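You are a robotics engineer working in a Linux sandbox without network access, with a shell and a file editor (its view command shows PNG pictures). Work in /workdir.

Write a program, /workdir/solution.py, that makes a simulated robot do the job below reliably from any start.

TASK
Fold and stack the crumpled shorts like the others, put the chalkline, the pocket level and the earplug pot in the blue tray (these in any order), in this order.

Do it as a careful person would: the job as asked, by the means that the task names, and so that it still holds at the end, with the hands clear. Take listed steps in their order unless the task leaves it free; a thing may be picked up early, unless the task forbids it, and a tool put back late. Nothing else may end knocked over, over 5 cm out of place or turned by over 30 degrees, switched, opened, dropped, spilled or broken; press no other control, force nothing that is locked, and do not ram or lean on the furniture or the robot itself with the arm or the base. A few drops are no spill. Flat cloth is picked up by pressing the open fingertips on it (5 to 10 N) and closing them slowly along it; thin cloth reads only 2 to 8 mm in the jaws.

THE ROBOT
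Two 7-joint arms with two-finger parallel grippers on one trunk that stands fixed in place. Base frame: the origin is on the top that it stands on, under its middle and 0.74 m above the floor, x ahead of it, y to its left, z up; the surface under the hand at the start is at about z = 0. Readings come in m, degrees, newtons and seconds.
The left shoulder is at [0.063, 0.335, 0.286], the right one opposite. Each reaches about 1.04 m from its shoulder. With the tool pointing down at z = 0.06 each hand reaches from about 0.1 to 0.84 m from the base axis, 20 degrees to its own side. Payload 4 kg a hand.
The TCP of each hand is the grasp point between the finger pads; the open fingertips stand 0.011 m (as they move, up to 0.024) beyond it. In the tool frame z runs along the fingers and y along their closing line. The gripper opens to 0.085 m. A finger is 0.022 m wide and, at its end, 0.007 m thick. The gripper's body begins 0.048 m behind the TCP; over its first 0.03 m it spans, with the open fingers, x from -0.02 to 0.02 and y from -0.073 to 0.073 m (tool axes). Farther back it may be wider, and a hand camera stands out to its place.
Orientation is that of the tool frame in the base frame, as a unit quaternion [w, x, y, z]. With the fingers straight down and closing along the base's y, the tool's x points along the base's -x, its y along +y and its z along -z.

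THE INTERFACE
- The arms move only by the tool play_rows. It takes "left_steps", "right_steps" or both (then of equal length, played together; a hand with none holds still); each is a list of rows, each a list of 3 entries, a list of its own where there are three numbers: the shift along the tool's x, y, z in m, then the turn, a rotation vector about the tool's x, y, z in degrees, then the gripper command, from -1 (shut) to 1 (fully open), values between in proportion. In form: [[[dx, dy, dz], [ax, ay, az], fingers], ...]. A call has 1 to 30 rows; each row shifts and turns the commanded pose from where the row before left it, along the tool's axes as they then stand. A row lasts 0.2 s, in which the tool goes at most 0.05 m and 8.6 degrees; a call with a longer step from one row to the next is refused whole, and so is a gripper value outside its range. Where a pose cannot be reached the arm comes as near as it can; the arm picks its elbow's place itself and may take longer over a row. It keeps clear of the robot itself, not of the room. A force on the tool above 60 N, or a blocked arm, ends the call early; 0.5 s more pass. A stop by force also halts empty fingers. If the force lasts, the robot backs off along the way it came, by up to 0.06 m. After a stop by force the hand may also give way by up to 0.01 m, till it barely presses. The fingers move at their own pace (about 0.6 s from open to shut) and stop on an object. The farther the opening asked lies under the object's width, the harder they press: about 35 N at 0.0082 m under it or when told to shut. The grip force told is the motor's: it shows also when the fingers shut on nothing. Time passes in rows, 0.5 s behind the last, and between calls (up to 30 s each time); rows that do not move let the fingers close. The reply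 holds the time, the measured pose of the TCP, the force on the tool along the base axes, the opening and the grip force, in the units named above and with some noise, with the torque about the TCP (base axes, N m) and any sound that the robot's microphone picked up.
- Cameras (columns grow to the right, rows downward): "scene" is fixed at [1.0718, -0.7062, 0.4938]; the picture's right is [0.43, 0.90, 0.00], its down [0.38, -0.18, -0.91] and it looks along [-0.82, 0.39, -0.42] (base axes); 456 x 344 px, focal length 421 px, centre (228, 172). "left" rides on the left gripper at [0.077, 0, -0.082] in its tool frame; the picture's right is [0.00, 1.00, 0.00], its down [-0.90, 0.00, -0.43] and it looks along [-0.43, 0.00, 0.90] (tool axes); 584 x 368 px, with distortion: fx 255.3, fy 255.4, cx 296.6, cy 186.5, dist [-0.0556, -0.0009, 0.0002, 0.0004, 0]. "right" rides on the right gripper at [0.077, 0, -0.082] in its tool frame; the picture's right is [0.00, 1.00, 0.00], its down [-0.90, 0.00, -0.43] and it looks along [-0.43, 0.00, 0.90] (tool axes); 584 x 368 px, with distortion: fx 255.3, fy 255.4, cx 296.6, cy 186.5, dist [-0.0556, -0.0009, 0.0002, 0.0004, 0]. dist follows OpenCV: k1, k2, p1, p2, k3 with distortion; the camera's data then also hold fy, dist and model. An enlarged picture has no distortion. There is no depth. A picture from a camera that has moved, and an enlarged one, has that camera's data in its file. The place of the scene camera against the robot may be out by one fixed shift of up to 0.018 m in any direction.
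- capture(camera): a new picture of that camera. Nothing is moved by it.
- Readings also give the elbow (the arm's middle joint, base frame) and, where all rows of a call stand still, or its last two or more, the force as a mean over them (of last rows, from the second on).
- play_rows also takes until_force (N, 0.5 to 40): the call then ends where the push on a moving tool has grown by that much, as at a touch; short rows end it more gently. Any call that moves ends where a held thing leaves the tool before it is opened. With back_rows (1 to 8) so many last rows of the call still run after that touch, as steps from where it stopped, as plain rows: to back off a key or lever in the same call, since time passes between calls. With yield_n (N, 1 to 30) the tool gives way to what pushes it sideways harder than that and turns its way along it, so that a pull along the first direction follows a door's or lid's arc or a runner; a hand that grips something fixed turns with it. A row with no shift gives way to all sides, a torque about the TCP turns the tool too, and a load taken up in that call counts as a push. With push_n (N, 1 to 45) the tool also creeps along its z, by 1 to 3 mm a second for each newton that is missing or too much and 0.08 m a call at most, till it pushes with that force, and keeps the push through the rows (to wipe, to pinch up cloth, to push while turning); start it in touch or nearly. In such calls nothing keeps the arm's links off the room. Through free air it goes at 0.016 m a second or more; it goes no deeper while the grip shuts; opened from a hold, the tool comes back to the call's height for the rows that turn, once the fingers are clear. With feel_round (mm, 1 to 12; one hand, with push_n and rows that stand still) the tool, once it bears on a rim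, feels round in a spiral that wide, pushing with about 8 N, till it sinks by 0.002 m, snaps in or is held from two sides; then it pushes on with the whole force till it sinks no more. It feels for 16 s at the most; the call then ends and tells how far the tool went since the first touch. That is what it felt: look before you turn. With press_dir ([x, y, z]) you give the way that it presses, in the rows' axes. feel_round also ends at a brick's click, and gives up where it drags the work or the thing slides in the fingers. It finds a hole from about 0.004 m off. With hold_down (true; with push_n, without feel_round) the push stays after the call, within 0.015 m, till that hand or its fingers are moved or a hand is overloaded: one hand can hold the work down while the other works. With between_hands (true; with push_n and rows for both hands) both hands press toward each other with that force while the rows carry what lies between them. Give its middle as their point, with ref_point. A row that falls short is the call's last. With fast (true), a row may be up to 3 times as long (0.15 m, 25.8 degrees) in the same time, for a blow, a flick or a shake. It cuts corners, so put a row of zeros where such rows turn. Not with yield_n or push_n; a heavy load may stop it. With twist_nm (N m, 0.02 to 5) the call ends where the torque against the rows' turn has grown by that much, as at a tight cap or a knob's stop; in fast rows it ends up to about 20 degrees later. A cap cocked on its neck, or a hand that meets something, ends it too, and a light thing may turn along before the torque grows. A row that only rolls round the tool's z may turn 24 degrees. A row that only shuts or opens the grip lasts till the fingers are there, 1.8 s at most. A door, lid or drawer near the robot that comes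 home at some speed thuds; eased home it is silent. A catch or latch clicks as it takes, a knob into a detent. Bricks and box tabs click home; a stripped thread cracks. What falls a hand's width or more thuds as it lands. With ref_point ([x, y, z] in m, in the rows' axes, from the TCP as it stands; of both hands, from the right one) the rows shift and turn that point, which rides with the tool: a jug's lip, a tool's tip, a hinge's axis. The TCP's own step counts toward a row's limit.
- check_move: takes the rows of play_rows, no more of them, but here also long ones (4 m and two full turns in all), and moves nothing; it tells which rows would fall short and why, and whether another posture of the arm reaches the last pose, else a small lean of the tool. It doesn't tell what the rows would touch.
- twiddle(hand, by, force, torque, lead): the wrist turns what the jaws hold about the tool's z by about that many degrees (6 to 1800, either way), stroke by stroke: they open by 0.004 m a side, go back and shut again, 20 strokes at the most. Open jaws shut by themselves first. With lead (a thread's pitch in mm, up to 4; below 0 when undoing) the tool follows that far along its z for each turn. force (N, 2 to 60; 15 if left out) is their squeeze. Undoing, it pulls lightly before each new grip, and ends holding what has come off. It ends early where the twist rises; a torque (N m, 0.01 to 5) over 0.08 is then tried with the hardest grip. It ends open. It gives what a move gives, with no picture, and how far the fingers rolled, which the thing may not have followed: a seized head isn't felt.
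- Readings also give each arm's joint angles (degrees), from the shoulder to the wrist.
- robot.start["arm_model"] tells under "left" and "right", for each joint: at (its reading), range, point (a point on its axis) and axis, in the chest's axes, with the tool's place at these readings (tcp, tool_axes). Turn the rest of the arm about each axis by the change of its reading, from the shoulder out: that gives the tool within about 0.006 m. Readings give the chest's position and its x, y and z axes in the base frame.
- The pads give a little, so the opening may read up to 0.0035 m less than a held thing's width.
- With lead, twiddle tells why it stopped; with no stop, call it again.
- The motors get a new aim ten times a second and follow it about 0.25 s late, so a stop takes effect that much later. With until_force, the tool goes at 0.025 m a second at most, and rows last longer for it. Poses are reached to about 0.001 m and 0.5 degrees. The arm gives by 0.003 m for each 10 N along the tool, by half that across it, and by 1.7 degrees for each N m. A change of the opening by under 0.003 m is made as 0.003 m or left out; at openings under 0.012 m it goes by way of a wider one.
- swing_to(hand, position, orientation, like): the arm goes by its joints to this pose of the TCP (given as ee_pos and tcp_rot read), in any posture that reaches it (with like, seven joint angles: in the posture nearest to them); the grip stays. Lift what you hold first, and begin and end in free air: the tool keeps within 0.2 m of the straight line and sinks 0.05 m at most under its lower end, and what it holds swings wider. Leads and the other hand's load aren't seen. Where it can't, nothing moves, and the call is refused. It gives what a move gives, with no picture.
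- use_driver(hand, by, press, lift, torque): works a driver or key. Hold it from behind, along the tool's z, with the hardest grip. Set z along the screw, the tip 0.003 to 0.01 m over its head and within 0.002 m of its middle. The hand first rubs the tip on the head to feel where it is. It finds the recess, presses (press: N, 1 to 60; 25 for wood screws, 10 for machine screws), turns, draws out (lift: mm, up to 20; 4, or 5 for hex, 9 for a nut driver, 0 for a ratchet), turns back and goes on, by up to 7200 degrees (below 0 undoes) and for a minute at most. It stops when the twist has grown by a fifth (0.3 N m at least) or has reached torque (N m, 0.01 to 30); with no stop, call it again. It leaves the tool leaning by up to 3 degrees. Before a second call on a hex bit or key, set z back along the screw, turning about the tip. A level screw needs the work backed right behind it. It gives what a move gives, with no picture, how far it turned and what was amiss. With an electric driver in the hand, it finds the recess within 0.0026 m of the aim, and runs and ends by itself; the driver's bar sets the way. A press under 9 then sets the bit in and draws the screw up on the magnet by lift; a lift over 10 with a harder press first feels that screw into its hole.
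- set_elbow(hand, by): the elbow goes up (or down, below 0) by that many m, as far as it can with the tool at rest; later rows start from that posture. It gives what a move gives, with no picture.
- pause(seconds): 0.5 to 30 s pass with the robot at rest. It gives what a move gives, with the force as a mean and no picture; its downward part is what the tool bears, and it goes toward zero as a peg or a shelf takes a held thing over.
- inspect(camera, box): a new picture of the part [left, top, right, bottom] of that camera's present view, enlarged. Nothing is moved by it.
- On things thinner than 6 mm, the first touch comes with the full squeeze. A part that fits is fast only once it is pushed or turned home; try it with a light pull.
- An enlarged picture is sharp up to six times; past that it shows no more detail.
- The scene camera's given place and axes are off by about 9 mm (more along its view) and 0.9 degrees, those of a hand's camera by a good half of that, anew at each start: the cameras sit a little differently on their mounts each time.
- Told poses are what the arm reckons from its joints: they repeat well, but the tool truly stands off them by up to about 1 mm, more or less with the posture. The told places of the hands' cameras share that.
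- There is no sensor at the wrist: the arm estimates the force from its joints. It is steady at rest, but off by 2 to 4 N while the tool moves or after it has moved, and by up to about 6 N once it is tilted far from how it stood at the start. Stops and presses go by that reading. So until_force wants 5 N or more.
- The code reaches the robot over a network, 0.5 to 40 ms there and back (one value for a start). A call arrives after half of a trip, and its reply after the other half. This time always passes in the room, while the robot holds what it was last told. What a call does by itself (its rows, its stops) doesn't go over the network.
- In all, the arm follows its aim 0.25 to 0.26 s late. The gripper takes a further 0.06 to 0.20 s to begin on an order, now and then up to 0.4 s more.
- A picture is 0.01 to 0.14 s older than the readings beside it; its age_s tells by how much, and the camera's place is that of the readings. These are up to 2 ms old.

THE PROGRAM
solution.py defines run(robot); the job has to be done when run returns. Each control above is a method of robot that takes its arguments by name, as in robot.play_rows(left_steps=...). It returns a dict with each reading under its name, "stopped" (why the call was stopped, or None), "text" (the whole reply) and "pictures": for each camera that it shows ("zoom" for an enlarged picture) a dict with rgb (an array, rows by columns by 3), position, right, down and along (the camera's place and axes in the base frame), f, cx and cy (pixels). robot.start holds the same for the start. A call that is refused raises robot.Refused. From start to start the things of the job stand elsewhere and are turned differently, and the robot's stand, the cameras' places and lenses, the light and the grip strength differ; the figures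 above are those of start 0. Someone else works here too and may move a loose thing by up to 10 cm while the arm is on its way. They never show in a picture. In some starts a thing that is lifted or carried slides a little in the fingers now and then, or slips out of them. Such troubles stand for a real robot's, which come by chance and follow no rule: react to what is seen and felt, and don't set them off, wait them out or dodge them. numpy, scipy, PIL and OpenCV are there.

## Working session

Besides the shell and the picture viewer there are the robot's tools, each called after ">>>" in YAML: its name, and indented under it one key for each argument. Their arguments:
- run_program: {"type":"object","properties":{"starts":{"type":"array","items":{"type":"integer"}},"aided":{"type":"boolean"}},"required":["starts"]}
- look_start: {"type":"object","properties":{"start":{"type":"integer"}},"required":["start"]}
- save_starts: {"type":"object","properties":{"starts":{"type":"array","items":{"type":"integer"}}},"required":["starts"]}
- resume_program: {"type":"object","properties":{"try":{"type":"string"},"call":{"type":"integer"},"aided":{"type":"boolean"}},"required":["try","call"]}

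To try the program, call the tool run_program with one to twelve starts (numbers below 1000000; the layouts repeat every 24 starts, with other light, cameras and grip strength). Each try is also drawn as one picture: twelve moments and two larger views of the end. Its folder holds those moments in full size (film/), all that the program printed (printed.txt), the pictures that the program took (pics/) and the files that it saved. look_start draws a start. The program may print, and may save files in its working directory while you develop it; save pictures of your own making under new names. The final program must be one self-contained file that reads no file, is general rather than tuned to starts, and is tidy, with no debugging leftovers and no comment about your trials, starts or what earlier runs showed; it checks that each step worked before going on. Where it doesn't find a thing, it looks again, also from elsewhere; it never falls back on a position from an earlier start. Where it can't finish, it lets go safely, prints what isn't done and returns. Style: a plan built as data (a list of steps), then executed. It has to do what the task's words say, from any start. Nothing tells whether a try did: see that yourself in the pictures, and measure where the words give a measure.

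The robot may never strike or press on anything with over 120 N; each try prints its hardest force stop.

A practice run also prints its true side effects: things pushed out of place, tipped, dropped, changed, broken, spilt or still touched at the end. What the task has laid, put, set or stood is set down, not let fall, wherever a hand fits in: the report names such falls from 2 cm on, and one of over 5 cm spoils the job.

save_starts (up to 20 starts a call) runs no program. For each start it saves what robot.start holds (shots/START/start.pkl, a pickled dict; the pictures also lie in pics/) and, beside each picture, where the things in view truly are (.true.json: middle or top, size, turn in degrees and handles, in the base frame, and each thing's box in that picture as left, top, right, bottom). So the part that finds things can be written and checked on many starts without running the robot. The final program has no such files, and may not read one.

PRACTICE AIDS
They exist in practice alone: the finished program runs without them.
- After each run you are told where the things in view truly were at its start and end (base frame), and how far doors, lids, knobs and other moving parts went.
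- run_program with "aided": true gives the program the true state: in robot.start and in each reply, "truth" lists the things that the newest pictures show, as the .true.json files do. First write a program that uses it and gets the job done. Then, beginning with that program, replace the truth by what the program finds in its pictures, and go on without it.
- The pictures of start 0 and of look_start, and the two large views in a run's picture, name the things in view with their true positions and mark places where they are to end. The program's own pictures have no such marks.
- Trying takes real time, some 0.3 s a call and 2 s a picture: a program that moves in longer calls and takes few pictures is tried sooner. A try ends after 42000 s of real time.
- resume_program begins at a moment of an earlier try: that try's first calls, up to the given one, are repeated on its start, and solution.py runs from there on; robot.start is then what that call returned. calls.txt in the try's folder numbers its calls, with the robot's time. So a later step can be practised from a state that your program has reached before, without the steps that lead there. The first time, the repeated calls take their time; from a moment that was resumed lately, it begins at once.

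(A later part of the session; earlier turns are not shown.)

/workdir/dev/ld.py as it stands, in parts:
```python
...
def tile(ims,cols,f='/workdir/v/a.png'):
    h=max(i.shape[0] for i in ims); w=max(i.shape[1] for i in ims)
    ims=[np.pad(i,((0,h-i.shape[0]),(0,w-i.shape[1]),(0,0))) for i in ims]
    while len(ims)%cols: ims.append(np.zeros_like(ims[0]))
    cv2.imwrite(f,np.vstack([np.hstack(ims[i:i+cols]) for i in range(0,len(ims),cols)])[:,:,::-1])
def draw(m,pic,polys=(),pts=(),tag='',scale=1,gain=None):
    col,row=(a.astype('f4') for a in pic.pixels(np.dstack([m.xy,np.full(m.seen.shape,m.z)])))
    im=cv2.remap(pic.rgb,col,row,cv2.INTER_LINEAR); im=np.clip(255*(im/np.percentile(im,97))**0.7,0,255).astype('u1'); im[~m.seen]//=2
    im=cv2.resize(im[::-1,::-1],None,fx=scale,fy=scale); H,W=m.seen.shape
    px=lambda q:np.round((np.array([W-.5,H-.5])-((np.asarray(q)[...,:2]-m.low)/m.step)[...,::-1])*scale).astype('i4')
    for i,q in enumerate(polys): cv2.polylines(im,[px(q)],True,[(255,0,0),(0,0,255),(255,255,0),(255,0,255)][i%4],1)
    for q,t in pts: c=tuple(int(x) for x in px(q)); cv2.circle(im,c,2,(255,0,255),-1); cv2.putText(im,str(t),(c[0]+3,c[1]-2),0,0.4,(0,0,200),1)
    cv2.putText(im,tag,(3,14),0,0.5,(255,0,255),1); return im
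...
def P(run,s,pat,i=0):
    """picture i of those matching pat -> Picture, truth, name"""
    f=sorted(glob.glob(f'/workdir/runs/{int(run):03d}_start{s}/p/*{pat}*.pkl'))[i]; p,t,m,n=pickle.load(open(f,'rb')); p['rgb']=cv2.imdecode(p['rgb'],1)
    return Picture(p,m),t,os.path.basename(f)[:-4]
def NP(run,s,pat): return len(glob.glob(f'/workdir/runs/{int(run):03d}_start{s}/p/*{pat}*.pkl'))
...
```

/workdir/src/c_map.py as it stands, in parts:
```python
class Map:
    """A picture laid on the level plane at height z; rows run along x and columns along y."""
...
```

```bash
cd /workdir && cat src/f_job.py src/g_fold.py
```

```text
# ---------------------------------------------------------------- the job's state, and looking

# Views that calibrate a hand's camera: distance from the middle of its side of the table, yaw, slant.
SURVEY = [(0.45, 70, 5), (0.60, 0, 20), (0.45, -70, 5), (0.36, 0, -18), (0.66, 0, 8)]
SIDE_MIDDLE = {'left': np.array([0.5, 0.17, 0.0]), 'right': np.array([0.5, -0.52, 0.0])}
ASIDE = {'left': ([0.42, 0.52, 0.30], 0), 'right': ([0.42, -0.58, 0.30], 0)}


class Job:
    """What has been seen so far, and the looking that keeps it up to date."""

    def __init__(self, robot):
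        self.arms = Arms(robot)
        self.pile = self.tray = self.edge = None
        self.shorts_at = None           # the middle of the shorts
        self.lane = None                # y of the line along which they are spread
        self.held_last = None           # where the corner by which they last hung was let go
        self.waist = None               # the ends of the waistband, once it lies free
        self.waist_corner = None        # the waist's outer corner once they are folded lengthwise
        self.hangs = 0
        self.items = {}

    def step_aside(self, hand):
        pose = reach_to(hand, *ASIDE[hand])
        if dist(self.arms.pose(hand).tcp, pose.tcp) > 0.03:
            self.arms.swing(hand, pose)

    def shapes(self, picture, z, centre, reach):
        """The pieces of cloth round a place, apart from the pile, the largest first."""
        view = Map(picture, z, np.asarray(centre) - reach, np.asarray(centre) + reach)
        cloth = view.cloth() & ~view.inside(self.pile.outline, 0.008)
        return [Shape(view, patch) for patch in view.patches(cloth, 0.002)]

    def see_shorts(self, height=0.6, back=0.02):
        """The shorts from above; where they are not wholly in view, it looks again from elsewhere."""
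        self.step_aside('left')
        place = self.shorts_at
        for _ in range(3):
            tilt = 13 - np.degrees(np.arctan2(back, height))
            picture = self.arms.look('right', place - [back, 0], height, tilts=(tilt, tilt - 10, tilt + 10))
            shapes = [s for s in self.shapes(picture, 0.006, place, 0.5) if s.area > 0.02]
            if shapes:
                place = self.shorts_at = shapes[0].middle
                if shapes[0].whole:
                    return shapes[0]
            height = min(height + 0.1, 0.64)
        raise Unfolded('the shorts are not wholly in view')

    def see_waist(self, shorts):
        """The ends of the waistband, if it lies free, while the camera still stands over the shorts."""
        outline, view = shorts.outline, shorts.view
        zoom = self.arms.enlarged('right', view.picture, np.c_[outline, np.full(len(outline), view.z)])
        return shorts.waist(Map(zoom, view.z, outline.min(0), outline.max(0), 0.001))

    def see_corner(self, hand, corner, arm=14):
        """The corner once more, from where the hand hovers over it."""
        for shape in self.shapes(self.arms.picture(hand), 0.005, corner.tip, 0.14):
            seen = shape.corner_near(corner.tip, 0.02, arm)
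            if seen:
                return corner._replace(tip=seen.tip)
        return None

    def see_pile(self):
        """The pile from above."""
        middle = self.pile.outline.mean(0)
        for shift, height in ((0.0, 0.45), (-0.05, 0.55)):
            picture = self.arms.look('left', middle + [shift, -0.03], height)
            piles = find_piles(picture)
            if piles:
                self.pile = min(piles, key=lambda p: dist(p.corner, self.pile.corner))
                return picture
        raise Trouble('the pile is not seen')


def find_piles(picture):
    view = Map(picture, 0.026, [0.1, -0.6], [0.9, 0.8])
    piles = [as_pile(Shape(view, patch)) for patch in view.patches(view.cloth(), 0.04)]
    return [pile for pile in piles if pile]


def find_things(picture):
    view = Map(picture, 0.026, [0.03, -0.5], [0.6, 0.6])
    found = {kind: kind.find(view) for kind in KINDS}
    return {kind: item for kind, item in found.items() if item}


def survey(job):
    """Calibrates both cameras and finds the pile, the shorts, the table's edge and room to spread the shorts."""
    arms, pictures = job.arms, {hand: [] for hand in HANDS}
    for hand in HANDS:
        for distance, yaw, slant in SURVEY:
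            tilt = Rot.from_euler('y', -slant, degrees=True).as_matrix()
            axes = tilt @ tool_axes(yaw, heading(yaw) * CAMERA_TILT)
            arms.swing(hand, Pose(SIDE_MIDDLE[hand] + distance * tilt[:, 2] - axes @ CAMERA, axes, yaw))
            pictures[hand].append(arms.picture(hand))
        arms.mount[hand] = fit_mount(pictures[hand])
        for picture in pictures[hand]:
            picture.eye, picture.axes = picture.placed(arms.mount[hand])
        job.step_aside(hand)
    piles = [pile for picture in pictures['left'][::-1] + pictures['right'][::-1] for pile in find_piles(picture)]
    if not piles:
        raise Trouble('no pile of folded shorts is seen')
    job.pile = piles[0]
    job.edge = table_edge(Map(job.see_pile(), 0.0, job.pile.corner - 0.2, job.pile.corner + 0.25))
    shapes = [s for picture in pictures['right'] for s in job.shapes(picture, 0.03, SIDE_MIDDLE['right'][:2], 0.5)]
    if not shapes:
        raise Trouble('no crumpled shorts are seen')
    job.shorts_at = max(shapes, key=lambda s: s.area).middle
    job.items = find_things(arms.look('left', job.pile.corner - [0.38, -0.05], 0.5))
    job.lane = job.pile.corner[1] - WAIST / 2 - FLARE - 0.035
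    for item in job.items.values():
        down_the_legs = np.clip((item.outline[:, 0] - (job.edge - 0.5)) / LENGTH, 0, 1)
        job.lane = min(job.lane, float(np.min(item.outline[:, 1] - WAIST / 2 - FLARE * down_the_legs - 0.008)))


# ---------------------------------------------------------------- folding

Pinch = namedtuple('Pinch', 'place closing yaw opening roll', defaults=(0.04, 0.0))
# For each time that the shorts are hung by one corner: where the way into the cloth from that corner is turned to.
TWISTS = [215, -30, 180, -150, 250, 0]
# Ways to take up all four layers at the open side: closing against the length, opening, depth from the edge, roll.
SIDE_PINCHES = [(0, 0.07, 0.028, 0), (0, 0.085, 0.035, 0), (0, 0.085, 0.025, 0)]
SPREADING = [(0.05, 0.48, 0, 0), (0.06, 0.12, 0, 0), (-0.05, 0.07, 0, 40), (-0.47, 0.012, 0, 90)]
SWEEP, LAST_SWEEP, STROKE = 0.0, 0.0, 0.005


def corner_pinch(hand, corner, yaw):
    """Closes along the corner's middle line, one finger on the table and one on the cloth."""
    place, closing = corner.tip + 0.012 * corner.inward, azimuth(corner.inward)
    return Pinch(place, closing, min(yaws_across(hand, place, closing), key=lambda y: abs(y - yaw)))


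def pinch_pose(hand, pinch, height):
    """The pose of a pinch with the lowest edge of the open fingers at a height."""
    lean = heading(pinch.closing) * pinch.roll
    pose = reach_to(hand, at(pinch.place, 0.005), pinch.yaw, lean, heading(pinch.yaw), pinch.opening)
    sag = np.abs(pose.axes[2, :2]) @ [0.011, pinch.opening / 2 + 0.007]
    return pose._replace(tcp=pose.tcp + [0, 0, height + sag - 0.005])


def hover(job, pinches):
    for hand, pinch in pinches.items():
        job.arms.swing(hand, reach_to(hand, at(pinch.place, 0.0), pinch.yaw, opening=WIDE_OPEN, back=HOVER))


def take_up(job, pinches, surface=0.0, push=7):
    """Presses the open fingertips on the cloth and shuts them along it."""
    arms = job.arms
    arms.opening.update({hand: pinch.opening for hand, pinch in pinches.items()})
    arms.move({hand: [pinch_pose(hand, p, surface + z) for z in (0.08, 0.03)] for hand, p in pinches.items()})
    arms.move({hand: [pinch_pose(hand, p, surface + 0.008)] for hand, p in pinches.items()}, speed=0.1)
    rows = {hand: [arms.row(hand, (1e-4 * way, 0, 0)) for way in (1, -1)] for hand in pinches}
    arms.opening.update(dict.fromkeys(pinches, 0.0))
    arms.play({hand: rows[hand] + [arms.row(hand, (1e-4 * way, 0, 0)) for way in (1, -1, 1, -1)] for hand in pinches},
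              push_n=push)
    check_hold(job, pinches)


def check_hold(job, hands):
    for hand in hands:
        if job.arms.width(hand) < 0.0008:
            raise Trouble(f'the {hand} hand holds no cloth')


def take_corners(job, corners, yaws, arm=14):
    """Hovers over corners, makes sure that they are still there and pinches them."""
    hover(job, {hand: corner_pinch(hand, corner, yaws[hand]) for hand, corner in corners.items()})
    seen = {hand: job.see_corner(hand, corner, arm) for hand, corner in corners.items()}
    if None in seen.values():
        raise Trouble('a corner of the shorts is no longer where it was seen')
    take_up(job, {hand: corner_pinch(hand, corner, yaws[hand]) for hand, corner in seen.items()})


def carry(job, stops, speed=0.2):
    """Carries pinched cloth through each hand's stops."""
    job.arms.move({hand: job.arms.route(hand, stops[hand]) for hand in stops}, speed)
    check_hold(job, stops)


def release(job, hands, sweep=None):
    """Lets go; with sweep, the open fingers leave that way just over the cloth, and so turn down what was pinched."""
    arms = job.arms
    arms.fingers(hands, 0.035, rows=3)
    if sweep is not None:
        arms.move({hand: [arms.shifted(hand, at(sweep, 0))] for hand in hands}, speed=0.08)
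    arms.withdraw(hands)


def draw_taut(job, most):
    """Moves the hands apart till the cloth between them pulls, and gives their distance."""
    arms = job.arms
    apart = arms.tip('left') - arms.tip('right')
    more = unit(apart) * (most - np.linalg.norm(apart)) / 2
    arms.move({'left': [arms.shifted('left', more)], 'right': [arms.shifted('right', -more)]}, 0.025, until_force=6)
    check_hold(job, HANDS)
    return dist(arms.tip('left'), arms.tip('right'))


def corner_to_hang_by(job, shorts):
    """The squarest corner that lies on the table, which is where two views agree; or the one held before."""
    if job.hangs % 2 and (again := shorts.corner_near(job.held_last, 0.07)):
        return again, 14
    height = min(0.2 + 1.35 * shorts.radius, 0.6)
    first, second = (job.see_shorts(height, back).corners(10) for back in (0.0, 0.12))
    if not first or not second:
        raise Trouble('the shorts show no corner')
    pairs = [(c, min(second, key=lambda d: dist(c.tip, d.tip))) for c in first]
    pairs = [p for p in pairs if job.held_last is None or dist(p[0].tip, job.held_last) > 0.07] or pairs
    return min(pairs, key=lambda p: abs((p[0].angle + p[1].angle) / 2 - 90) + 2000 * dist(p[0].tip, p[1].tip))[0], 10


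def hang_out(job, shorts):
    """Lifts the shorts by one corner till they hang free, turns them and trails them onto the table."""
    arms, x = job.arms, job.edge - 0.24
    corner, arm = corner_to_hang_by(job, shorts)
    take_corners(job, {'right': corner}, {'right': azimuth(corner.inward) - 90}, arm)
    job.held_last = np.array([x, job.lane + 0.235])
    job.shorts_at = np.array([x, job.lane - 0.06])
    path = [[x, job.lane - 0.325, 0.66], [x, job.lane - 0.145, 0.31], [x, job.lane + 0.175, 0.05], at(job.held_last, 0.012)]
    yaw = arms.yaw['right'] + TWISTS[job.hangs % len(TWISTS)] - azimuth(corner.inward)
    yaw = outward('right', path[0]) + wrap(yaw - outward('right', path[0]) - 30) + 30
    job.hangs += 1
    stops = [(point, outward('right', point) + np.clip(yaw - outward('right', point), -171, 171)) for point in path]
    carry(job, {'right': [(arms.tip('right') + [-0.02, 0.02, 0.15], arms.yaw['right']), *stops]}, speed=0.24)
    release(job, ['right'])


def free_waistband(job):
    for _ in TWISTS:
        shorts = job.see_shorts()
        job.waist = job.see_waist(shorts)
        if job.waist:
            return
        hang_out(job, shorts)
    raise Trouble('the waistband does not come free')


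def spread(job):
    """Hangs the shorts by both waist corners and draws them flat over the table's edge. The right hand holds on."""
    arms = job.arms
    waist, job.waist = job.waist or job.see_waist(job.see_shorts()), None
    if not waist:
        raise Unfolded('the waistband does not lie free')
    job.step_aside('right')
    take_corners(job, dict(zip(HANDS, waist)), {'left': -40, 'right': -100})
    side = {'left': 0.5, 'right': -0.5}
    job.shorts_at = np.array([job.edge - 0.25, job.lane])
    carry(job, {hand: [(arms.tip(hand) + [0, 0, 0.1], arms.yaw[hand]),
                       ([job.edge - 0.1, job.lane + side[hand] * 0.3, 0.52], -90)] for hand in HANDS}, speed=0.24)
    span = min(draw_taut(job, WAIST + 0.01), WAIST - 0.01) - 0.006
    carry(job, {hand: [(np.array([job.edge + x, job.lane, z]) + side[hand] * span * np.r_[0, heading(-tilt)],
                        -90 - side[hand] * turn) for x, z, tilt, turn in SPREADING] for hand in HANDS})
    if span < WAIST - 0.055:
        raise Unfolded('the hands did not hold the ends of the waistband')


def join_waist_corners(job):
    """Lets go of the left waist corner and lays the right one on it."""
    arms = job.arms
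    if arms.opening['right'] > 0:
        raise Unfolded('the waistband has been let go')
    job.waist_corner = arms.tip('left')[:2] + [-0.035, 0]
    release(job, ['left'])
    job.step_aside('left')
    lay_corner(job, 'right', job.waist_corner + [0.01, -0.016], 90, 0.1, heading(135))


def lay_corner(job, hand, goal, turn, height, outward_way):
    """Carries a pinched corner in a low arc to a goal, turning it on the way, and lets it go."""
    start, yaw = job.arms.tip(hand), job.arms.yaw[hand]
    carry(job, {hand: [(at(mix(start[:2], goal, share), z), yaw + turn * share)
                       for share, z in ((0.28, height), (0.7, height + 0.01), (1, 0.017))]})
    release(job, [hand], outward_way * SWEEP if SWEEP else None)


def hem_corners(job, shorts):
    """The hem corners, outer and inner, of the leg that lies underneath, and the outer one of the leg on top."""
    waist = job.waist_corner
    lower = shorts.corner_near(waist + [LENGTH, FLARE], 0.09)
    ends = [c for c in shorts.corners(14, 125) if SIDE - 0.08 < dist(c.tip, waist) < SIDE + 0.05]
    upper = min(ends, key=lambda c: azimuth(c.tip - waist), default=None)
    if not lower or not upper or not any(abs(dist(c.tip, upper.tip) - HEM) < 0.04 for c in ends):
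        raise Unfolded('the legs do not lie flat')
    inner = shorts.corner_near(waist + [LENGTH, FLARE - HEM + 0.01], 0.06)
    if not inner:
        raise Unfolded('the legs do not lie flat')
    return lower, inner, upper


def stroke_out(job, outer, inner):
    """Strokes outward across the lower leg, to turn back its side where that lies folded over."""
    arms, across = job.arms, unit(outer.tip - inner.tip)
    closing = azimuth(across) - 90
    strokes = [Pinch(outer.tip + 0.085 * left_of(across) + out * across, closing, closing + 90, WIDE_OPEN)
               for out in (-0.11, 0.075)]
    hover(job, {'right': strokes[0]})
    arms.move({'right': [pinch_pose('right', strokes[0], z) for z in (0.08, 0.02)]})
    arms.move({'right': [pinch_pose('right', stroke, STROKE) for stroke in strokes]}, speed=0.08)
    arms.withdraw(['right'])


def join_hems(job):
    """Lays the hem corner of the upper leg on that of the lower one, once that leg lies at its full width."""
    for _ in range(3):
        lower, inner, upper = hem_corners(job, job.see_shorts())
        if dist(lower.tip, inner.tip) > HEM - 0.03:
            break
        stroke_out(job, lower, inner)
    else:
        raise Unfolded('the lower leg stays folded over')
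    turn = wrap(azimuth(lower.inward) + 180 - azimuth(upper.inward))
    take_corners(job, {'right': upper}, {'right': 30})
    job.shorts_at = job.waist_corner + [LENGTH / 2, -0.05]
    lay_corner(job, 'right', lower.tip, turn, 0.12, -lower.inward)


def measure_half(job, shorts):
    """The way down the legs, and the two ends of the line where the lengthwise fold is to be folded across."""
    outline, waist = shorts.outline, job.waist_corner
    outer, inner = (shorts.corner_near(waist - [0, y], 0.06) for y in (0, WAIST / 2))
    if not outer or not inner or not 0.088 < shorts.area < 0.135:
        raise Unfolded('the shorts do not lie folded lengthwise')
    point, way = fit_line(np.roll(outline, -inner.index, 0)[10:130], [1, 0])
    along, across = ((outline - point) @ np.array([way, left_of(way)]).T).T
    along -= np.percentile(along[(across > 0.02) & (across < 0.16) & (along < 0)], 30)
    if not (LENGTH - 0.04 < along.max() < LENGTH + 0.04 and 0.24 < np.ptp(across) < 0.33):
        raise Unfolded('the lengthwise fold is not of the right size')
    line = np.flatnonzero(np.abs(along - CROSS_FOLD) < 0.004)
    return way, outline[line[np.argmin(across[line])]], outline[line[np.argmax(across[line])]]


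def stack(job):
    """Lifts the half-folded shorts at the cross fold and lays them on the pile, legs under and waist on top."""
    arms = job.arms
    job.step_aside('right')
    job.see_pile()
    for against, opening, depth, roll in SIDE_PINCHES:
        way, closed_end, open_end = measure_half(job, job.see_shorts())
        across = left_of(way)
        pinches = {}
        for hand, place, closing, yaw, more in (
                ('left', open_end - depth * across, azimuth(way) - against, -45, (opening, roll)),
                ('right', closed_end + 0.02 * across, azimuth(way), -90, (0.05, 0))):
            yaw = min(yaws_across(hand, place, closing), key=lambda y: abs(y - yaw + 1))
            pinches[hand] = Pinch(place, closing, yaw, *more)
        hover(job, dict(reversed(pinches.items())))
        take_up(job, pinches, surface=0.004)
        if arms.width('left') > 0.0048:
            break
        release(job, HANDS)
    else:
        raise Trouble('not all layers come up at the open side')
    lay_on_pile(job, azimuth(way), (arms.tip('right')[:2] - closed_end) @ across)


def lay_on_pile(job, lay, margin):
    """Lays the shorts, held at the cross fold, on the pile; margin is from the right hand to the centre fold."""
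    arms, pile = job.arms, job.pile
    top = 2 * FOLDED_THICKNESS
    offsets = {'right': margin, 'left': margin + dist(arms.tip('left'), arms.tip('right'))}
    path = [(0.28, 0.31), (0.275, 0.245), (0.23, 0.175), (0.05, 0.03), (0.015, 0.016)]
    stops = {}
    for hand in HANDS:
        end = pile.corner + left_of(pile.away) * offsets[hand]
        yaw = arms.yaw[hand] + azimuth(pile.away) - lay
        stops[hand] = [(arms.tip(hand) + [0, 0, 0.3], arms.yaw[hand])]
        stops[hand] += [(at(end - pile.away * short, top + z), yaw) for short, z in path]
    carry(job, {hand: stops[hand][:2] for hand in HANDS})
    carry(job, {hand: stops[hand][2:] for hand in HANDS}, speed=0.15)
    release(job, HANDS, pile.away * LAST_SWEEP if LAST_SWEEP else None)


def check_stack(job):
    job.step_aside('right')
    job.arms.look('left', job.pile.outline.mean(0) + [0, -0.03], 0.45)
```

```bash
cd /workdir && cat src/h_things.py src/i_plan.py; cat dev/wrap.py dev/c1.py dev/ld.py dev/build.sh
```

```text
# ---------------------------------------------------------------- the small things

Transfer = namedtuple('Transfer', 'hand pitch pick_yaw goal place_yaw')
SPARE = 0.008                   # between each open finger and the thing
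FINGER_DEPTH = 0.012            # room that a finger takes behind its pad


def look_at_things(job, place, height):
    """A picture from above a place near the robot, by whichever hand gets there."""
    for hand in sorted(HANDS, key=lambda h: dist(SHOULDER[h][:2], place) + 0.1 * (h == 'right')):
        job.step_aside(HANDS[hand == 'left'])
        try:
            return job.arms.look(hand, place, height)
        except Trouble:
            continue
    raise Trouble(f'no camera gets over {np.round(place, 2)}')


def see_item(job, kind):
    """The thing from straight above. It is sought where it was last seen, then all round."""
    behind_pile = job.pile.corner - [0.42, -0.05]
    places = [job.items[kind].centre] * (kind in job.items) + [behind_pile + [0, y] for y in (0, -0.25, 0.25)]
    for place in places:
        for height in (0.42, 0.32, 0.32):
            found = find_things(look_at_things(job, place, height))
            job.items.update(found)
            if kind not in found:
                break
            if dist(found[kind].centre, place) < 0.02:
                return found[kind]
            place = found[kind].centre
    raise Trouble(f'the {kind.name} is not seen')


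def see_tray(job):
    """The tray from straight above, and the things that this picture shows."""
    place = job.tray.centre if job.tray else job.pile.corner - [0.41, -0.18]
    for height in (0.42, 0.5, 0.42, 0.5):
        picture = look_at_things(job, place, height)
        tray = Tray.find(Map(picture, TRAY_RIM, place - 0.4, place + 0.4))
        if tray and dist(tray.centre, place) < 0.03:
            found = find_things(picture)
            job.tray = tray
            job.items.update(found)
            return found
        place = tray.centre if tray else place + [0.03, -0.12]
    raise Trouble('the tray is not seen')


def finger_room(obstacles, centre, way, kind):
    return box_distances(obstacles, centre, way, 0.012, kind.width / 2 + SPARE + FINGER_DEPTH).min()


def workable(hand, place, yaw, pitch):
    """Whether the hand can go down to a place and up again at this yaw and pitch, its wrist clear of the trunk."""
    poses = [pose_at(at(place, z), yaw, heading(yaw) * pitch) for z in (0.01, 0.13)]
    behind = [poses[0].tcp + poses[0].axes @ point for point in ([0, 0, -0.06], CAMERA, [0, 0, -WRIST])]
    return (all(reaches(hand, pose) for pose in poses)
            and all(dist(point[:2], post) > 0.115 for point in behind for post in ([0, 0], [0.06, 0.33], [0.06, -0.33])))


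def tray_places(tray, kind, others):
    """Scored places and directions in the tray: with room for the thing and the fingers, and leaving the most."""
    obstacles = np.concatenate([tray.walls(), *others])
    spots = np.array([tray.point(along, across) for along in np.arange(-0.07, 0.071, 0.004)
                      for across in np.arange(-0.048, 0.049, 0.004)])
    free = np.linalg.norm(spots[:, None] - obstacles, axis=2).min(1)
    places = []
    for way in (heading(azimuth(tray.way) + turn) for turn in range(0, 180, 30 if kind is POT else 90)):
        for spot in spots[free > kind.width / 2 + 0.001]:
            box = spot, way, kind.length / 2, kind.width / 2
            room = min(finger_room(obstacles, spot, way, kind) + 0.006, box_distances(obstacles, *box).min())
            left = np.minimum(free, box_distances(spots, *box)).max()
            places.append((200 * min(room, 0.007) + 10 * (room if kind is KINDS[-1] else left), spot, way))
    return sorted(places, key=lambda p: -p[0])[:200:2]


def plan_transfers(job, kind, item):
    """Ways to take a thing to a free place in the tray, the best first. The thing keeps its tilt."""
    others = [other.outline for k, other in job.items.items() if k is not kind]
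    around = np.concatenate([job.tray.walls(TRAY_WALL), *others])
    if item.way is None:
        ways = [heading(a) for a in range(0, 180, 30)]
    else:
        ways = [item.way] if kind.length > kind.width else [item.way, left_of(item.way)]
    takes = [(200 * min(finger_room(around, item.centre, way, kind), 0.006), item.centre, way) for way in ways]
    places = tray_places(job.tray, kind, others)
    plans = []
    for hand in HANDS:
        for pitch in (0, 10, -10, 18, -18, 26, -26):
            picks, drops = ([(score, spot, yaw) for score, spot, way in choices
                             for yaw in yaws_across(hand, spot, azimuth(way) + 90) if workable(hand, spot, yaw, pitch)]
                            for choices in (takes, places))
            options = [(room + score - abs(pitch) / 100 - abs(place_yaw - yaw) / 2000,
                        Transfer(hand, pitch, yaw, goal, place_yaw))
                       for room, _, yaw in picks for score, goal, place_yaw in drops]
            plans += sorted(options, key=lambda o: -o[0])[:1]
    return [plan for _, plan in sorted(plans, key=lambda p: -p[0])]


def grasp_pose(plan, place, yaw, z, opening):
    return reach_to(plan.hand, at(place, z), yaw, heading(yaw) * plan.pitch, opening=opening)


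def pick(job, kind, item, plan):
    """Goes down round the thing till the fingertips touch what it lies on, grips it lightly and lifts it."""
    arms, hand, opening = job.arms, plan.hand, kind.width + 2 * SPARE
    arms.move({hand: [grasp_pose(plan, item.centre, plan.pick_yaw, 0.085, WIDE_OPEN)]})
    seen = kind.find(Map(arms.picture(hand), 0.006 + 0.8 * kind.height, item.centre - 0.12, item.centre + 0.12, 0.0015))
    if not seen or dist(seen.centre, item.centre) > 0.016:
        raise Trouble(f'the {kind.name} has been moved')
    arms.fingers([hand], opening)
    arms.move({hand: [grasp_pose(plan, item.centre, plan.pick_yaw, 0.06, opening)]})
    arms.move({hand: [grasp_pose(plan, item.centre, plan.pick_yaw, 0.0, opening)]}, 0.025, until_force=6)
    if arms.tip(hand)[2] > 0.019:
        raise Trouble(f'a finger came down on something beside or on the {kind.name}')
    arms.move({hand: [arms.shifted(hand, [0, 0, 0.003 + fingertip(kind.width) - fingertip(opening)])]})
    for opening in np.arange(kind.width - 0.0035, kind.width - 0.016, -0.0035):
        arms.fingers([hand], opening)
        if arms.readings[hand + '_grip_force'] > 12:
            break
    else:
        raise Trouble(f'the {kind.name} is not between the fingers')
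    arms.move({hand: [arms.shifted(hand, [0, 0, 0.11])]}, 0.12)


def lower_at(job, kind, plan, place, yaw):
    """Carries the thing over a place and lowers it till it rests. True if it then is as low as it should be."""
    arms, hand = job.arms, plan.hand
    start, start_yaw = arms.tip(hand), arms.yaw[hand]
    arms.move({hand: [grasp_pose(plan, mix(start[:2], place, share), float(mix(start_yaw, yaw, share)), start[2], kind.width)
                      for share in np.linspace(0, 1, 9)[1:]]}, 0.15)
    if arms.readings[hand + '_grip_force'] < 5:
        raise Trouble(f'the {kind.name} has slipped out')
    arms.move({hand: [grasp_pose(plan, place, yaw, 0.08, kind.width)]}, 0.12)
    arms.move({hand: [grasp_pose(plan, place, yaw, 0.0, kind.width)]}, 0.025, until_force=6)
    return arms.tip(hand)[2] < TRAY_FLOOR + 0.022


def set_down(job, kind, item, plan):
    """Sets the thing down in the tray; if something is in the way there, back where it was."""
    arms, hand = job.arms, plan.hand
    if not lower_at(job, kind, plan, plan.goal, plan.place_yaw):
        arms.move({hand: [arms.shifted(hand, [0, 0, 0.125 - arms.tip(hand)[2]])]}, 0.12)
        lower_at(job, kind, plan, item.centre, plan.pick_yaw)
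    arms.fingers([hand], min(arms.width(hand) + 0.012, WIDE_OPEN))
    arms.move({hand: [arms.shifted(hand, [0, 0, 0.09])]}, 0.12)
    arms.withdraw([hand])


def stow(job, kind):
    """Puts a thing in the tray and sees that it lies there."""
    for _ in range(3):
        item = see_tray(job).get(kind)
        if not (item and job.tray.holds(item)):
            item = see_item(job, kind)
        if job.tray.holds(item):
            return
        for plan in plan_transfers(job, kind, item):
            job.step_aside(HANDS[plan.hand == 'left'])
            try:
                job.arms.swing(plan.hand, grasp_pose(plan, item.centre, plan.pick_yaw, 0.13, WIDE_OPEN))
            except job.arms.robot.Refused:
                continue
            pick(job, kind, item, plan)
            set_down(job, kind, item, plan)
            break
        else:
            raise Trouble(f'no hand can take the {kind.name} to the tray')
    raise Trouble(f'the {kind.name} does not stay in the tray')


def stand_clear(job):
    for hand in HANDS:
        job.step_aside(hand)


# ---------------------------------------------------------------- the plan

Step = namedtuple('Step', 'name action arguments', defaults=((),))
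FOLDING = [
    Step('free the waistband of the crumpled shorts', free_waistband),
    Step('spread the shorts', spread),
    Step('lay waist corner on waist corner', join_waist_corners),
    Step('lay hem on hem', join_hems),
    Step('fold the shorts across, onto the pile', stack),
    Step('see that they lie like the others', check_stack),
]
PLAN = [
    Step('look over the table', survey),
    *FOLDING,
    *[Step(f'put the {kind.name} in the blue tray', stow, (kind,)) for kind in KINDS],
    Step('take the hands clear', stand_clear),
]
TRIES = 3                       # of one step in a row
FRESH_STARTS = 3                # of the folding as a whole


def lower_load(job):
    """Lowers a held thing where it is, and trails held cloth onto the free part of the table."""
    arms = job.arms
    holding = [hand for hand in HANDS if arms.readings[hand + '_grip_force'] > 5 and arms.width(hand) > 0.0008]
    tips = {hand: arms.tip(hand) for hand in holding}
    if any(arms.width(hand) > 0.02 for hand in holding):
        arms.move({hand: [arms.shifted(hand, [0, 0, -tips[hand][2]])] for hand in holding}, 0.025, until_force=6)
    elif any(tip[2] > 0.06 for tip in tips.values()):
        shift = job.lane - np.mean([tip[1] for tip in tips.values()])
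        job.shorts_at = np.array([job.edge - 0.25, job.lane])
        carry(job, {hand: [(point, arms.yaw[hand]) for point in
                           (at(tip, max(tip[2], 0.35)), [job.edge - 0.12, tip[1] + shift, 0.35],
                            [job.edge - 0.38, tip[1] + shift, 0.015])] for hand, tip in tips.items()})


def let_go(job):
    """Sets down whatever is held, opens the hands and raises them."""
    arms = job.arms
    with suppress(Trouble, arms.robot.Refused):
        lower_load(job)
    for hand in HANDS:
        if arms.opening[hand] < WIDE_OPEN or arms.tip(hand)[2] < 0.12:
            with suppress(Trouble, arms.robot.Refused):
                arms.fingers([hand], float(np.clip(arms.width(hand) + 0.012, 0.035, WIDE_OPEN)), rows=3)
                arms.withdraw([hand])
            with suppress(Trouble, arms.robot.Refused):
                arms.fingers([hand], WIDE_OPEN)


def run(robot):
    job = Job(robot)
    index = tries = fresh_starts = 0
    while index < len(PLAN):
        step = PLAN[index]
        try:
            step.action(job, *step.arguments)
            index, tries = index + 1, 0
        except (Trouble, robot.Refused) as trouble:
            let_go(job)
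            tries += 1
            if step in FOLDING and (isinstance(trouble, Unfolded) or tries == TRIES) and fresh_starts < FRESH_STARTS:
                index, tries, fresh_starts = PLAN.index(FOLDING[0]), 0, fresh_starts + 1
            elif tries == TRIES:
                print(f'Stopped: {trouble}. Not done: ' + '; '.join(s.name for s in PLAN[index:]) + '.')
                return


# ======== development wrapper
import os, re, pickle, time, traceback
np.set_printoptions(precision=3, suppress=True, linewidth=250)
START = int(re.findall(r'start(\d+)', os.getcwd())[-1]) if 'start' in os.getcwd() else 0
DEV = dict(t=0.0, step='', n=0, job=None, pics=[], truth=None)
def log(*a):
    with open('log.txt', 'a') as f: print('%5.1f' % DEV['t'], *a, file=f)
class Proxy:
    def __init__(s, r): s.r = r; s.start = {k: v for k, v in r.start.items() if k != 'truth'}; s.Refused = r.Refused
    def __getattr__(s, name):
        def f(**kw):
            try: q = getattr(s.r, name)(**kw)
            except s.Refused as e: log('REFUSED', name, str(e)[:120], np.round(kw.get('position', []), 2)); raise
            DEV['n'] += 1; DEV['t'] = q.get('time', DEV['t'])
            if q.get('stopped') and 'until_force' not in kw: log('STOP', name, q['stopped'][:90])
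            for k in q:
                if 'out of reach' in k: log(k[:10], str(q[k])[:90], q['left_joint angles' if k[0] == 'l' else 'right_joint angles'])
                elif 'sound' in k or 'hear' in k: log(k, q[k])
            if name in ('capture', 'inspect'):
                cam = kw['camera']; p = dict(q['pictures'][cam if name == 'capture' else 'zoom']); p['rgb'] = cv2.imencode('.png', p['rgb'])[1]
                os.makedirs('p', exist_ok=True); i = len(DEV['pics']); DEV['pics'].append(0)
                who = [x.name for x in traceback.extract_stack() if x.name in WHO]
                tag = '%03d_%s_%s' % (i, cam, '-'.join(who[-2:]))
                pickle.dump((p, q.get('truth'), DEV['job'].arms.mount.get(cam, np.zeros(6)), DEV['n']), open(f'p/{tag}.pkl', 'wb'))
                x = [x for x in q.get('truth') or [] if 'own_corners' in x]
                if x and who and who[-1] in ('see_shorts', 'check_stack', 'carry'): log(tag, '#%d' % DEV['n'], x[0]['own_corners'], x[0]['neck'], x[0]['top_z'])
                if x and who and 'check_stack' in who: log('rect', x[0]['corners'])
            return {k: v for k, v in q.items() if k != 'truth'}
        return f
WHO = {'side_views', 'see_waist', 'survey', 'see_pile', 'see_shorts', 'see_corner', 'corner_to_hang_by', 'free_waistband', 'spread', 'join_waist_corners', 'join_hems', 'stack', 'check_stack', 'see_tray', 'see_item', 'pick', 'carry', 'hang_out', 'lay_on_pile', 'lay_corner'}
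def _wrap(name, after):
    g = globals(); f = g[name]
    def w(*a, **k):
        try: r = f(*a, **k)
        except Trouble as e: log(name, 'raised', e); raise
        after(r, *a, **k); return r
    w.__code__ = w.__code__.replace(co_name=name); g[name] = w
def _hands(job, hands): return [(h[0], job.arms.tip(h).round(3).tolist(), round(job.arms.yaw[h]), job.arms.width(h), job.arms.readings[h + '_grip_force']) for h in hands]
_wrap('take_up', lambda r, job, p, **k: log('took', _hands(job, p), [(q.opening, round(q.closing), q.roll) for q in p.values()]))
_wrap('draw_taut', lambda r, job, m: log('span %.3f' % r))
def _carried(r, job, stops, *a, **k):
    log('carried', _hands(job, stops), [job.arms.readings[h + '_joint angles'][:3] for h in stops])
    if len(stops) == 2: job.arms.call('capture', camera='scene')
_wrap('carry', _carried)
_wrap('hem_corners', lambda r, *a: log('hems', [(c.tip, round(azimuth(c.inward))) for c in r]))
_wrap('measure_half', lambda r, job, s: log('half', round(azimuth(r[0]), 1), r[1], r[2], 'area %.3f' % s.area))
_wrap('pick', lambda r, job, kind, item, plan: log('picked', kind.name, item.centre, plan[:3], plan.goal, round(plan.place_yaw), _hands(job, [plan.hand])))
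_wrap('lower_at', lambda r, job, kind, plan, *a: log('lowered', r, _hands(job, [plan.hand])))
_wrap('stroke_out', lambda r, job, o, i: log('stroked, hem was %.3f' % dist(o.tip, i.tip)))
_wrap('seam_along', lambda r, v, e: log('seam %.3f' % r, e[0], e[-1]))
def side_views(job, c, hands=HANDS):
    for h in hands:
        sg = 1 if h == 'left' else -1
        try: job.arms.look(h, np.array(c) + [0, sg * 0.36], 0.17, yaws=(sg * 90,), tilts=(70, 60))
        except Trouble as e: log('no side view', e)
        job.step_aside(h)
def _step(s):
    def act(job, *a):
        DEV['job'] = job; log('==', s.name, '#%d' % DEV['n'])
        try: s.action(job, *a)
        except (Trouble, job.arms.robot.Refused) as e: log('!!', type(e).__name__, e); raise
        if s.action is check_stack and SIDE_VIEWS: side_views(job, job.pile.outline.mean(0))
        if s.action is join_hems and SIDE_VIEWS: side_views(job, job.waist_corner + [0.25, 0.02], ['left'])
        if s.action is survey: log('pile', job.pile.corner, 'edge %.3f lane %.3f' % (job.edge, job.lane), 'shorts', job.shorts_at, {k.name: i.centre for k, i in job.items.items()})
    return s._replace(action=act)
_run = run
SIDE_VIEWS = True
def run(robot):
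    global PLAN, FOLDING
    configure()
    new = {s.name: _step(s) for s in PLAN}
    PLAN = [new[s.name] for s in PLAN]; FOLDING = [new[s.name] for s in FOLDING if s.name in new]
    t0 = time.time()
    try: _run(Proxy(robot))
    except Exception: log(traceback.format_exc())
    log('end, real %d s' % (time.time() - t0))
def configure():
    global PLAN, SIDE_PINCHES, SPREADING, SWEEP, LAST_SWEEP
    S = [1, 3, 4, 8, 2, 5, 12, 13, 0, 21, 16, 19]
    i = S.index(START) if START in S else 0
    TWISTS[0] = [222, 222, 222, 222, 235, 250, 265, 222, 222, 222, 240, 230][i]
    TWISTS[1] = -55
    SPREADING = [[(0.05,0.48,0,0),(0.05,0.48,18,-70),(0.05,0.40,0,-70),(0.06,0.12,0,-30),(-0.05,0.07,0,40),(-0.47,0.012,0,90)],
                 [(0.05,0.48,0,0),(0.06,0.40,15,0),(0.06,0.15,15,0),(-0.03,0.11,12,20),(-0.12,0.06,0,45),(-0.47,0.012,0,90)],
                 [(0.05,0.48,0,-90),(0.06,0.12,0,-60),(-0.05,0.07,0,40),(-0.47,0.012,0,90)]][i % 3]
    SWEEP = 0.045 * (i % 2); LAST_SWEEP = 0.045 * (i // 2 % 2)
    if i >= 6: SIDE_PINCHES = SIDE_PINCHES[1:] + SIDE_PINCHES[:1]
    globals()['FRESH_STARTS'] = 0; globals()['TRIES'] = 1; del TWISTS[3:]
    PLAN = PLAN[:7]
import pickle,glob,sys,os
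exec(''.join(open(f).read() for f in sorted(glob.glob('/workdir/src/*.py'))))
np.set_printoptions(precision=3,suppress=True,linewidth=200)
M9=pickle.load(open('/workdir/dev/mounts009.pkl','rb'))
def pk(run,s,n,h=None):
    d=pickle.load(open(f'/workdir/runs/{run}_start{s}/{n}.pkl','rb'))
    return Picture(d[0],d[2] if len(d)>2 else M9.get((s,h),np.zeros(6))),d[1]
def tile(ims,cols,f='/workdir/v/a.png'):
    h=max(i.shape[0] for i in ims); w=max(i.shape[1] for i in ims)
    ims=[np.pad(i,((0,h-i.shape[0]),(0,w-i.shape[1]),(0,0))) for i in ims]
    while len(ims)%cols: ims.append(np.zeros_like(ims[0]))
    cv2.imwrite(f,np.vstack([np.hstack(ims[i:i+cols]) for i in range(0,len(ims),cols)])[:,:,::-1])
def draw(m,pic,polys=(),pts=(),tag='',scale=1,gain=None):
    col,row=(a.astype('f4') for a in pic.pixels(np.dstack([m.xy,np.full(m.seen.shape,m.z)])))
    im=cv2.remap(pic.rgb,col,row,cv2.INTER_LINEAR); im=np.clip(255*(im/np.percentile(im,97))**0.7,0,255).astype('u1'); im[~m.seen]//=2
    im=cv2.resize(im[::-1,::-1],None,fx=scale,fy=scale); H,W=m.seen.shape
    px=lambda q:np.round((np.array([W-.5,H-.5])-((np.asarray(q)[...,:2]-m.low)/m.step)[...,::-1])*scale).astype('i4')
    for i,q in enumerate(polys): cv2.polylines(im,[px(q)],True,[(255,0,0),(0,0,255),(255,255,0),(255,0,255)][i%4],1)
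    for q,t in pts: c=tuple(int(x) for x in px(q)); cv2.circle(im,c,2,(255,0,255),-1); cv2.putText(im,str(t),(c[0]+3,c[1]-2),0,0.4,(0,0,200),1)
    cv2.putText(im,tag,(3,14),0,0.5,(255,0,255),1); return im
import json
def T0(s):
    T={}
    for f in glob.glob(f'/workdir/shots/{s%24}/pics/*.true.json'):
        for x in json.load(open(f))['things']:
            k=x['name']
            if k.startswith('folded'): k='pile' if x['centre'][2]>0.016 else 'under'
            T[k]=x
    return T
def P(run,s,pat,i=0):
    """picture i of those matching pat -> Picture, truth, name"""
    f=sorted(glob.glob(f'/workdir/runs/{int(run):03d}_start{s}/p/*{pat}*.pkl'))[i]; p,t,m,n=pickle.load(open(f,'rb')); p['rgb']=cv2.imdecode(p['rgb'],1)
    return Picture(p,m),t,os.path.basename(f)[:-4]
def NP(run,s,pat): return len(glob.glob(f'/workdir/runs/{int(run):03d}_start{s}/p/*{pat}*.pkl'))
def gam(im): return np.clip(255*(im/np.percentile(im,98))**0.7,0,255).astype('u1')
def raw(p,tag='',w=584):
    im=cv2.resize(gam(p.rgb),(w,int(w*p.rgb.shape[0]/p.rgb.shape[1])),interpolation=cv2.INTER_AREA); cv2.putText(im,tag,(3,14),0,0.45,(255,0,255),1); return im
#!/bin/sh
# build.sh [config.py] : dev build with wrapper, or final build without
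cd /workdir
if [ -n "$1" ]; then cat src/*.py dev/wrap.py $1 > solution.py; else cat src/*.py > solution.py; fi
python3 -c "import solution" && wc -l solution.py
```

```bash
cd /workdir; ls runs | tail -30; ls runs/014_start5 runs/014_start5/p
```

```text
011_start3
011_start4
011_start5
011_start8
012_start21
012_start4
013_start0
013_start1
013_start12
013_start13
013_start16
013_start19
013_start2
013_start21
013_start3
013_start4
013_start5
013_start8
014_start0
014_start1
014_start12
014_start13
014_start16
014_start19
014_start2
014_start21
014_start3
014_start4
014_start5
014_start8
runs/014_start5:
calls.txt
film
film.png
log.txt
p
pics
printed.txt
solution.py

runs/014_start5/p:
000_left_survey.pkl
001_left_survey.pkl
002_left_survey.pkl
003_left_survey.pkl
004_left_survey.pkl
005_right_survey.pkl
006_right_survey.pkl
007_right_survey.pkl
008_right_survey.pkl
009_right_survey.pkl
010_left_survey-see_pile.pkl
011_left_survey.pkl
012_right_free_waistband-see_shorts.pkl
013_right_free_waistband-see_waist.pkl
014_right_corner_to_hang_by-see_shorts.pkl
015_right_corner_to_hang_by-see_shorts.pkl
016_right_hang_out-see_corner.pkl
017_right_free_waistband-see_shorts.pkl
018_right_free_waistband-see_waist.pkl
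019_left_spread-see_corner.pkl
020_right_spread-see_corner.pkl
021_scene_spread-carry.pkl
022_scene_spread-carry.pkl
023_right_join_hems-see_shorts.pkl
024_right_join_hems-see_corner.pkl
025_left_side_views.pkl
026_left_stack-see_pile.pkl
027_right_stack-see_shorts.pkl
028_right_stack-see_shorts.pkl
029_scene_lay_on_pile-carry.pkl
030_scene_lay_on_pile-carry.pkl
031_left_check_stack.pkl
032_left_side_views.pkl
033_right_side_views.pkl
```

```bash
cd /workdir && cat > dev/t1.py <<'E'
exec(open('dev/ld.py').read())
S=[1,3,4,8,2,5,12,13,0,21,16,19]
ims=[]
for i,s in enumerate(S):
    n=NP(14,s,'join_hems-see_shorts')
    if n==0: p,t,nm=P(14,s,'see_shorts',-1)
    else: p,t,nm=P(14,s,'join_hems-see_shorts',0)
    x=[q for q in t if 'own_corners' in q][0]; c=np.mean(np.array(x['own_corners'])[:,:2],0)
    m=Map(p,0.006,c-[0.36,0.42],c+[0.36,0.42])
    ims.append(draw(m,p,[],[(q,'GHBA'[k]) for k,q in enumerate(x['own_corners'])],f'{s} V{i%3} sw{i%2} n{n}',1))
tile(ims,4)
E
python3 dev/t1.py
```

```text
(no output)
```

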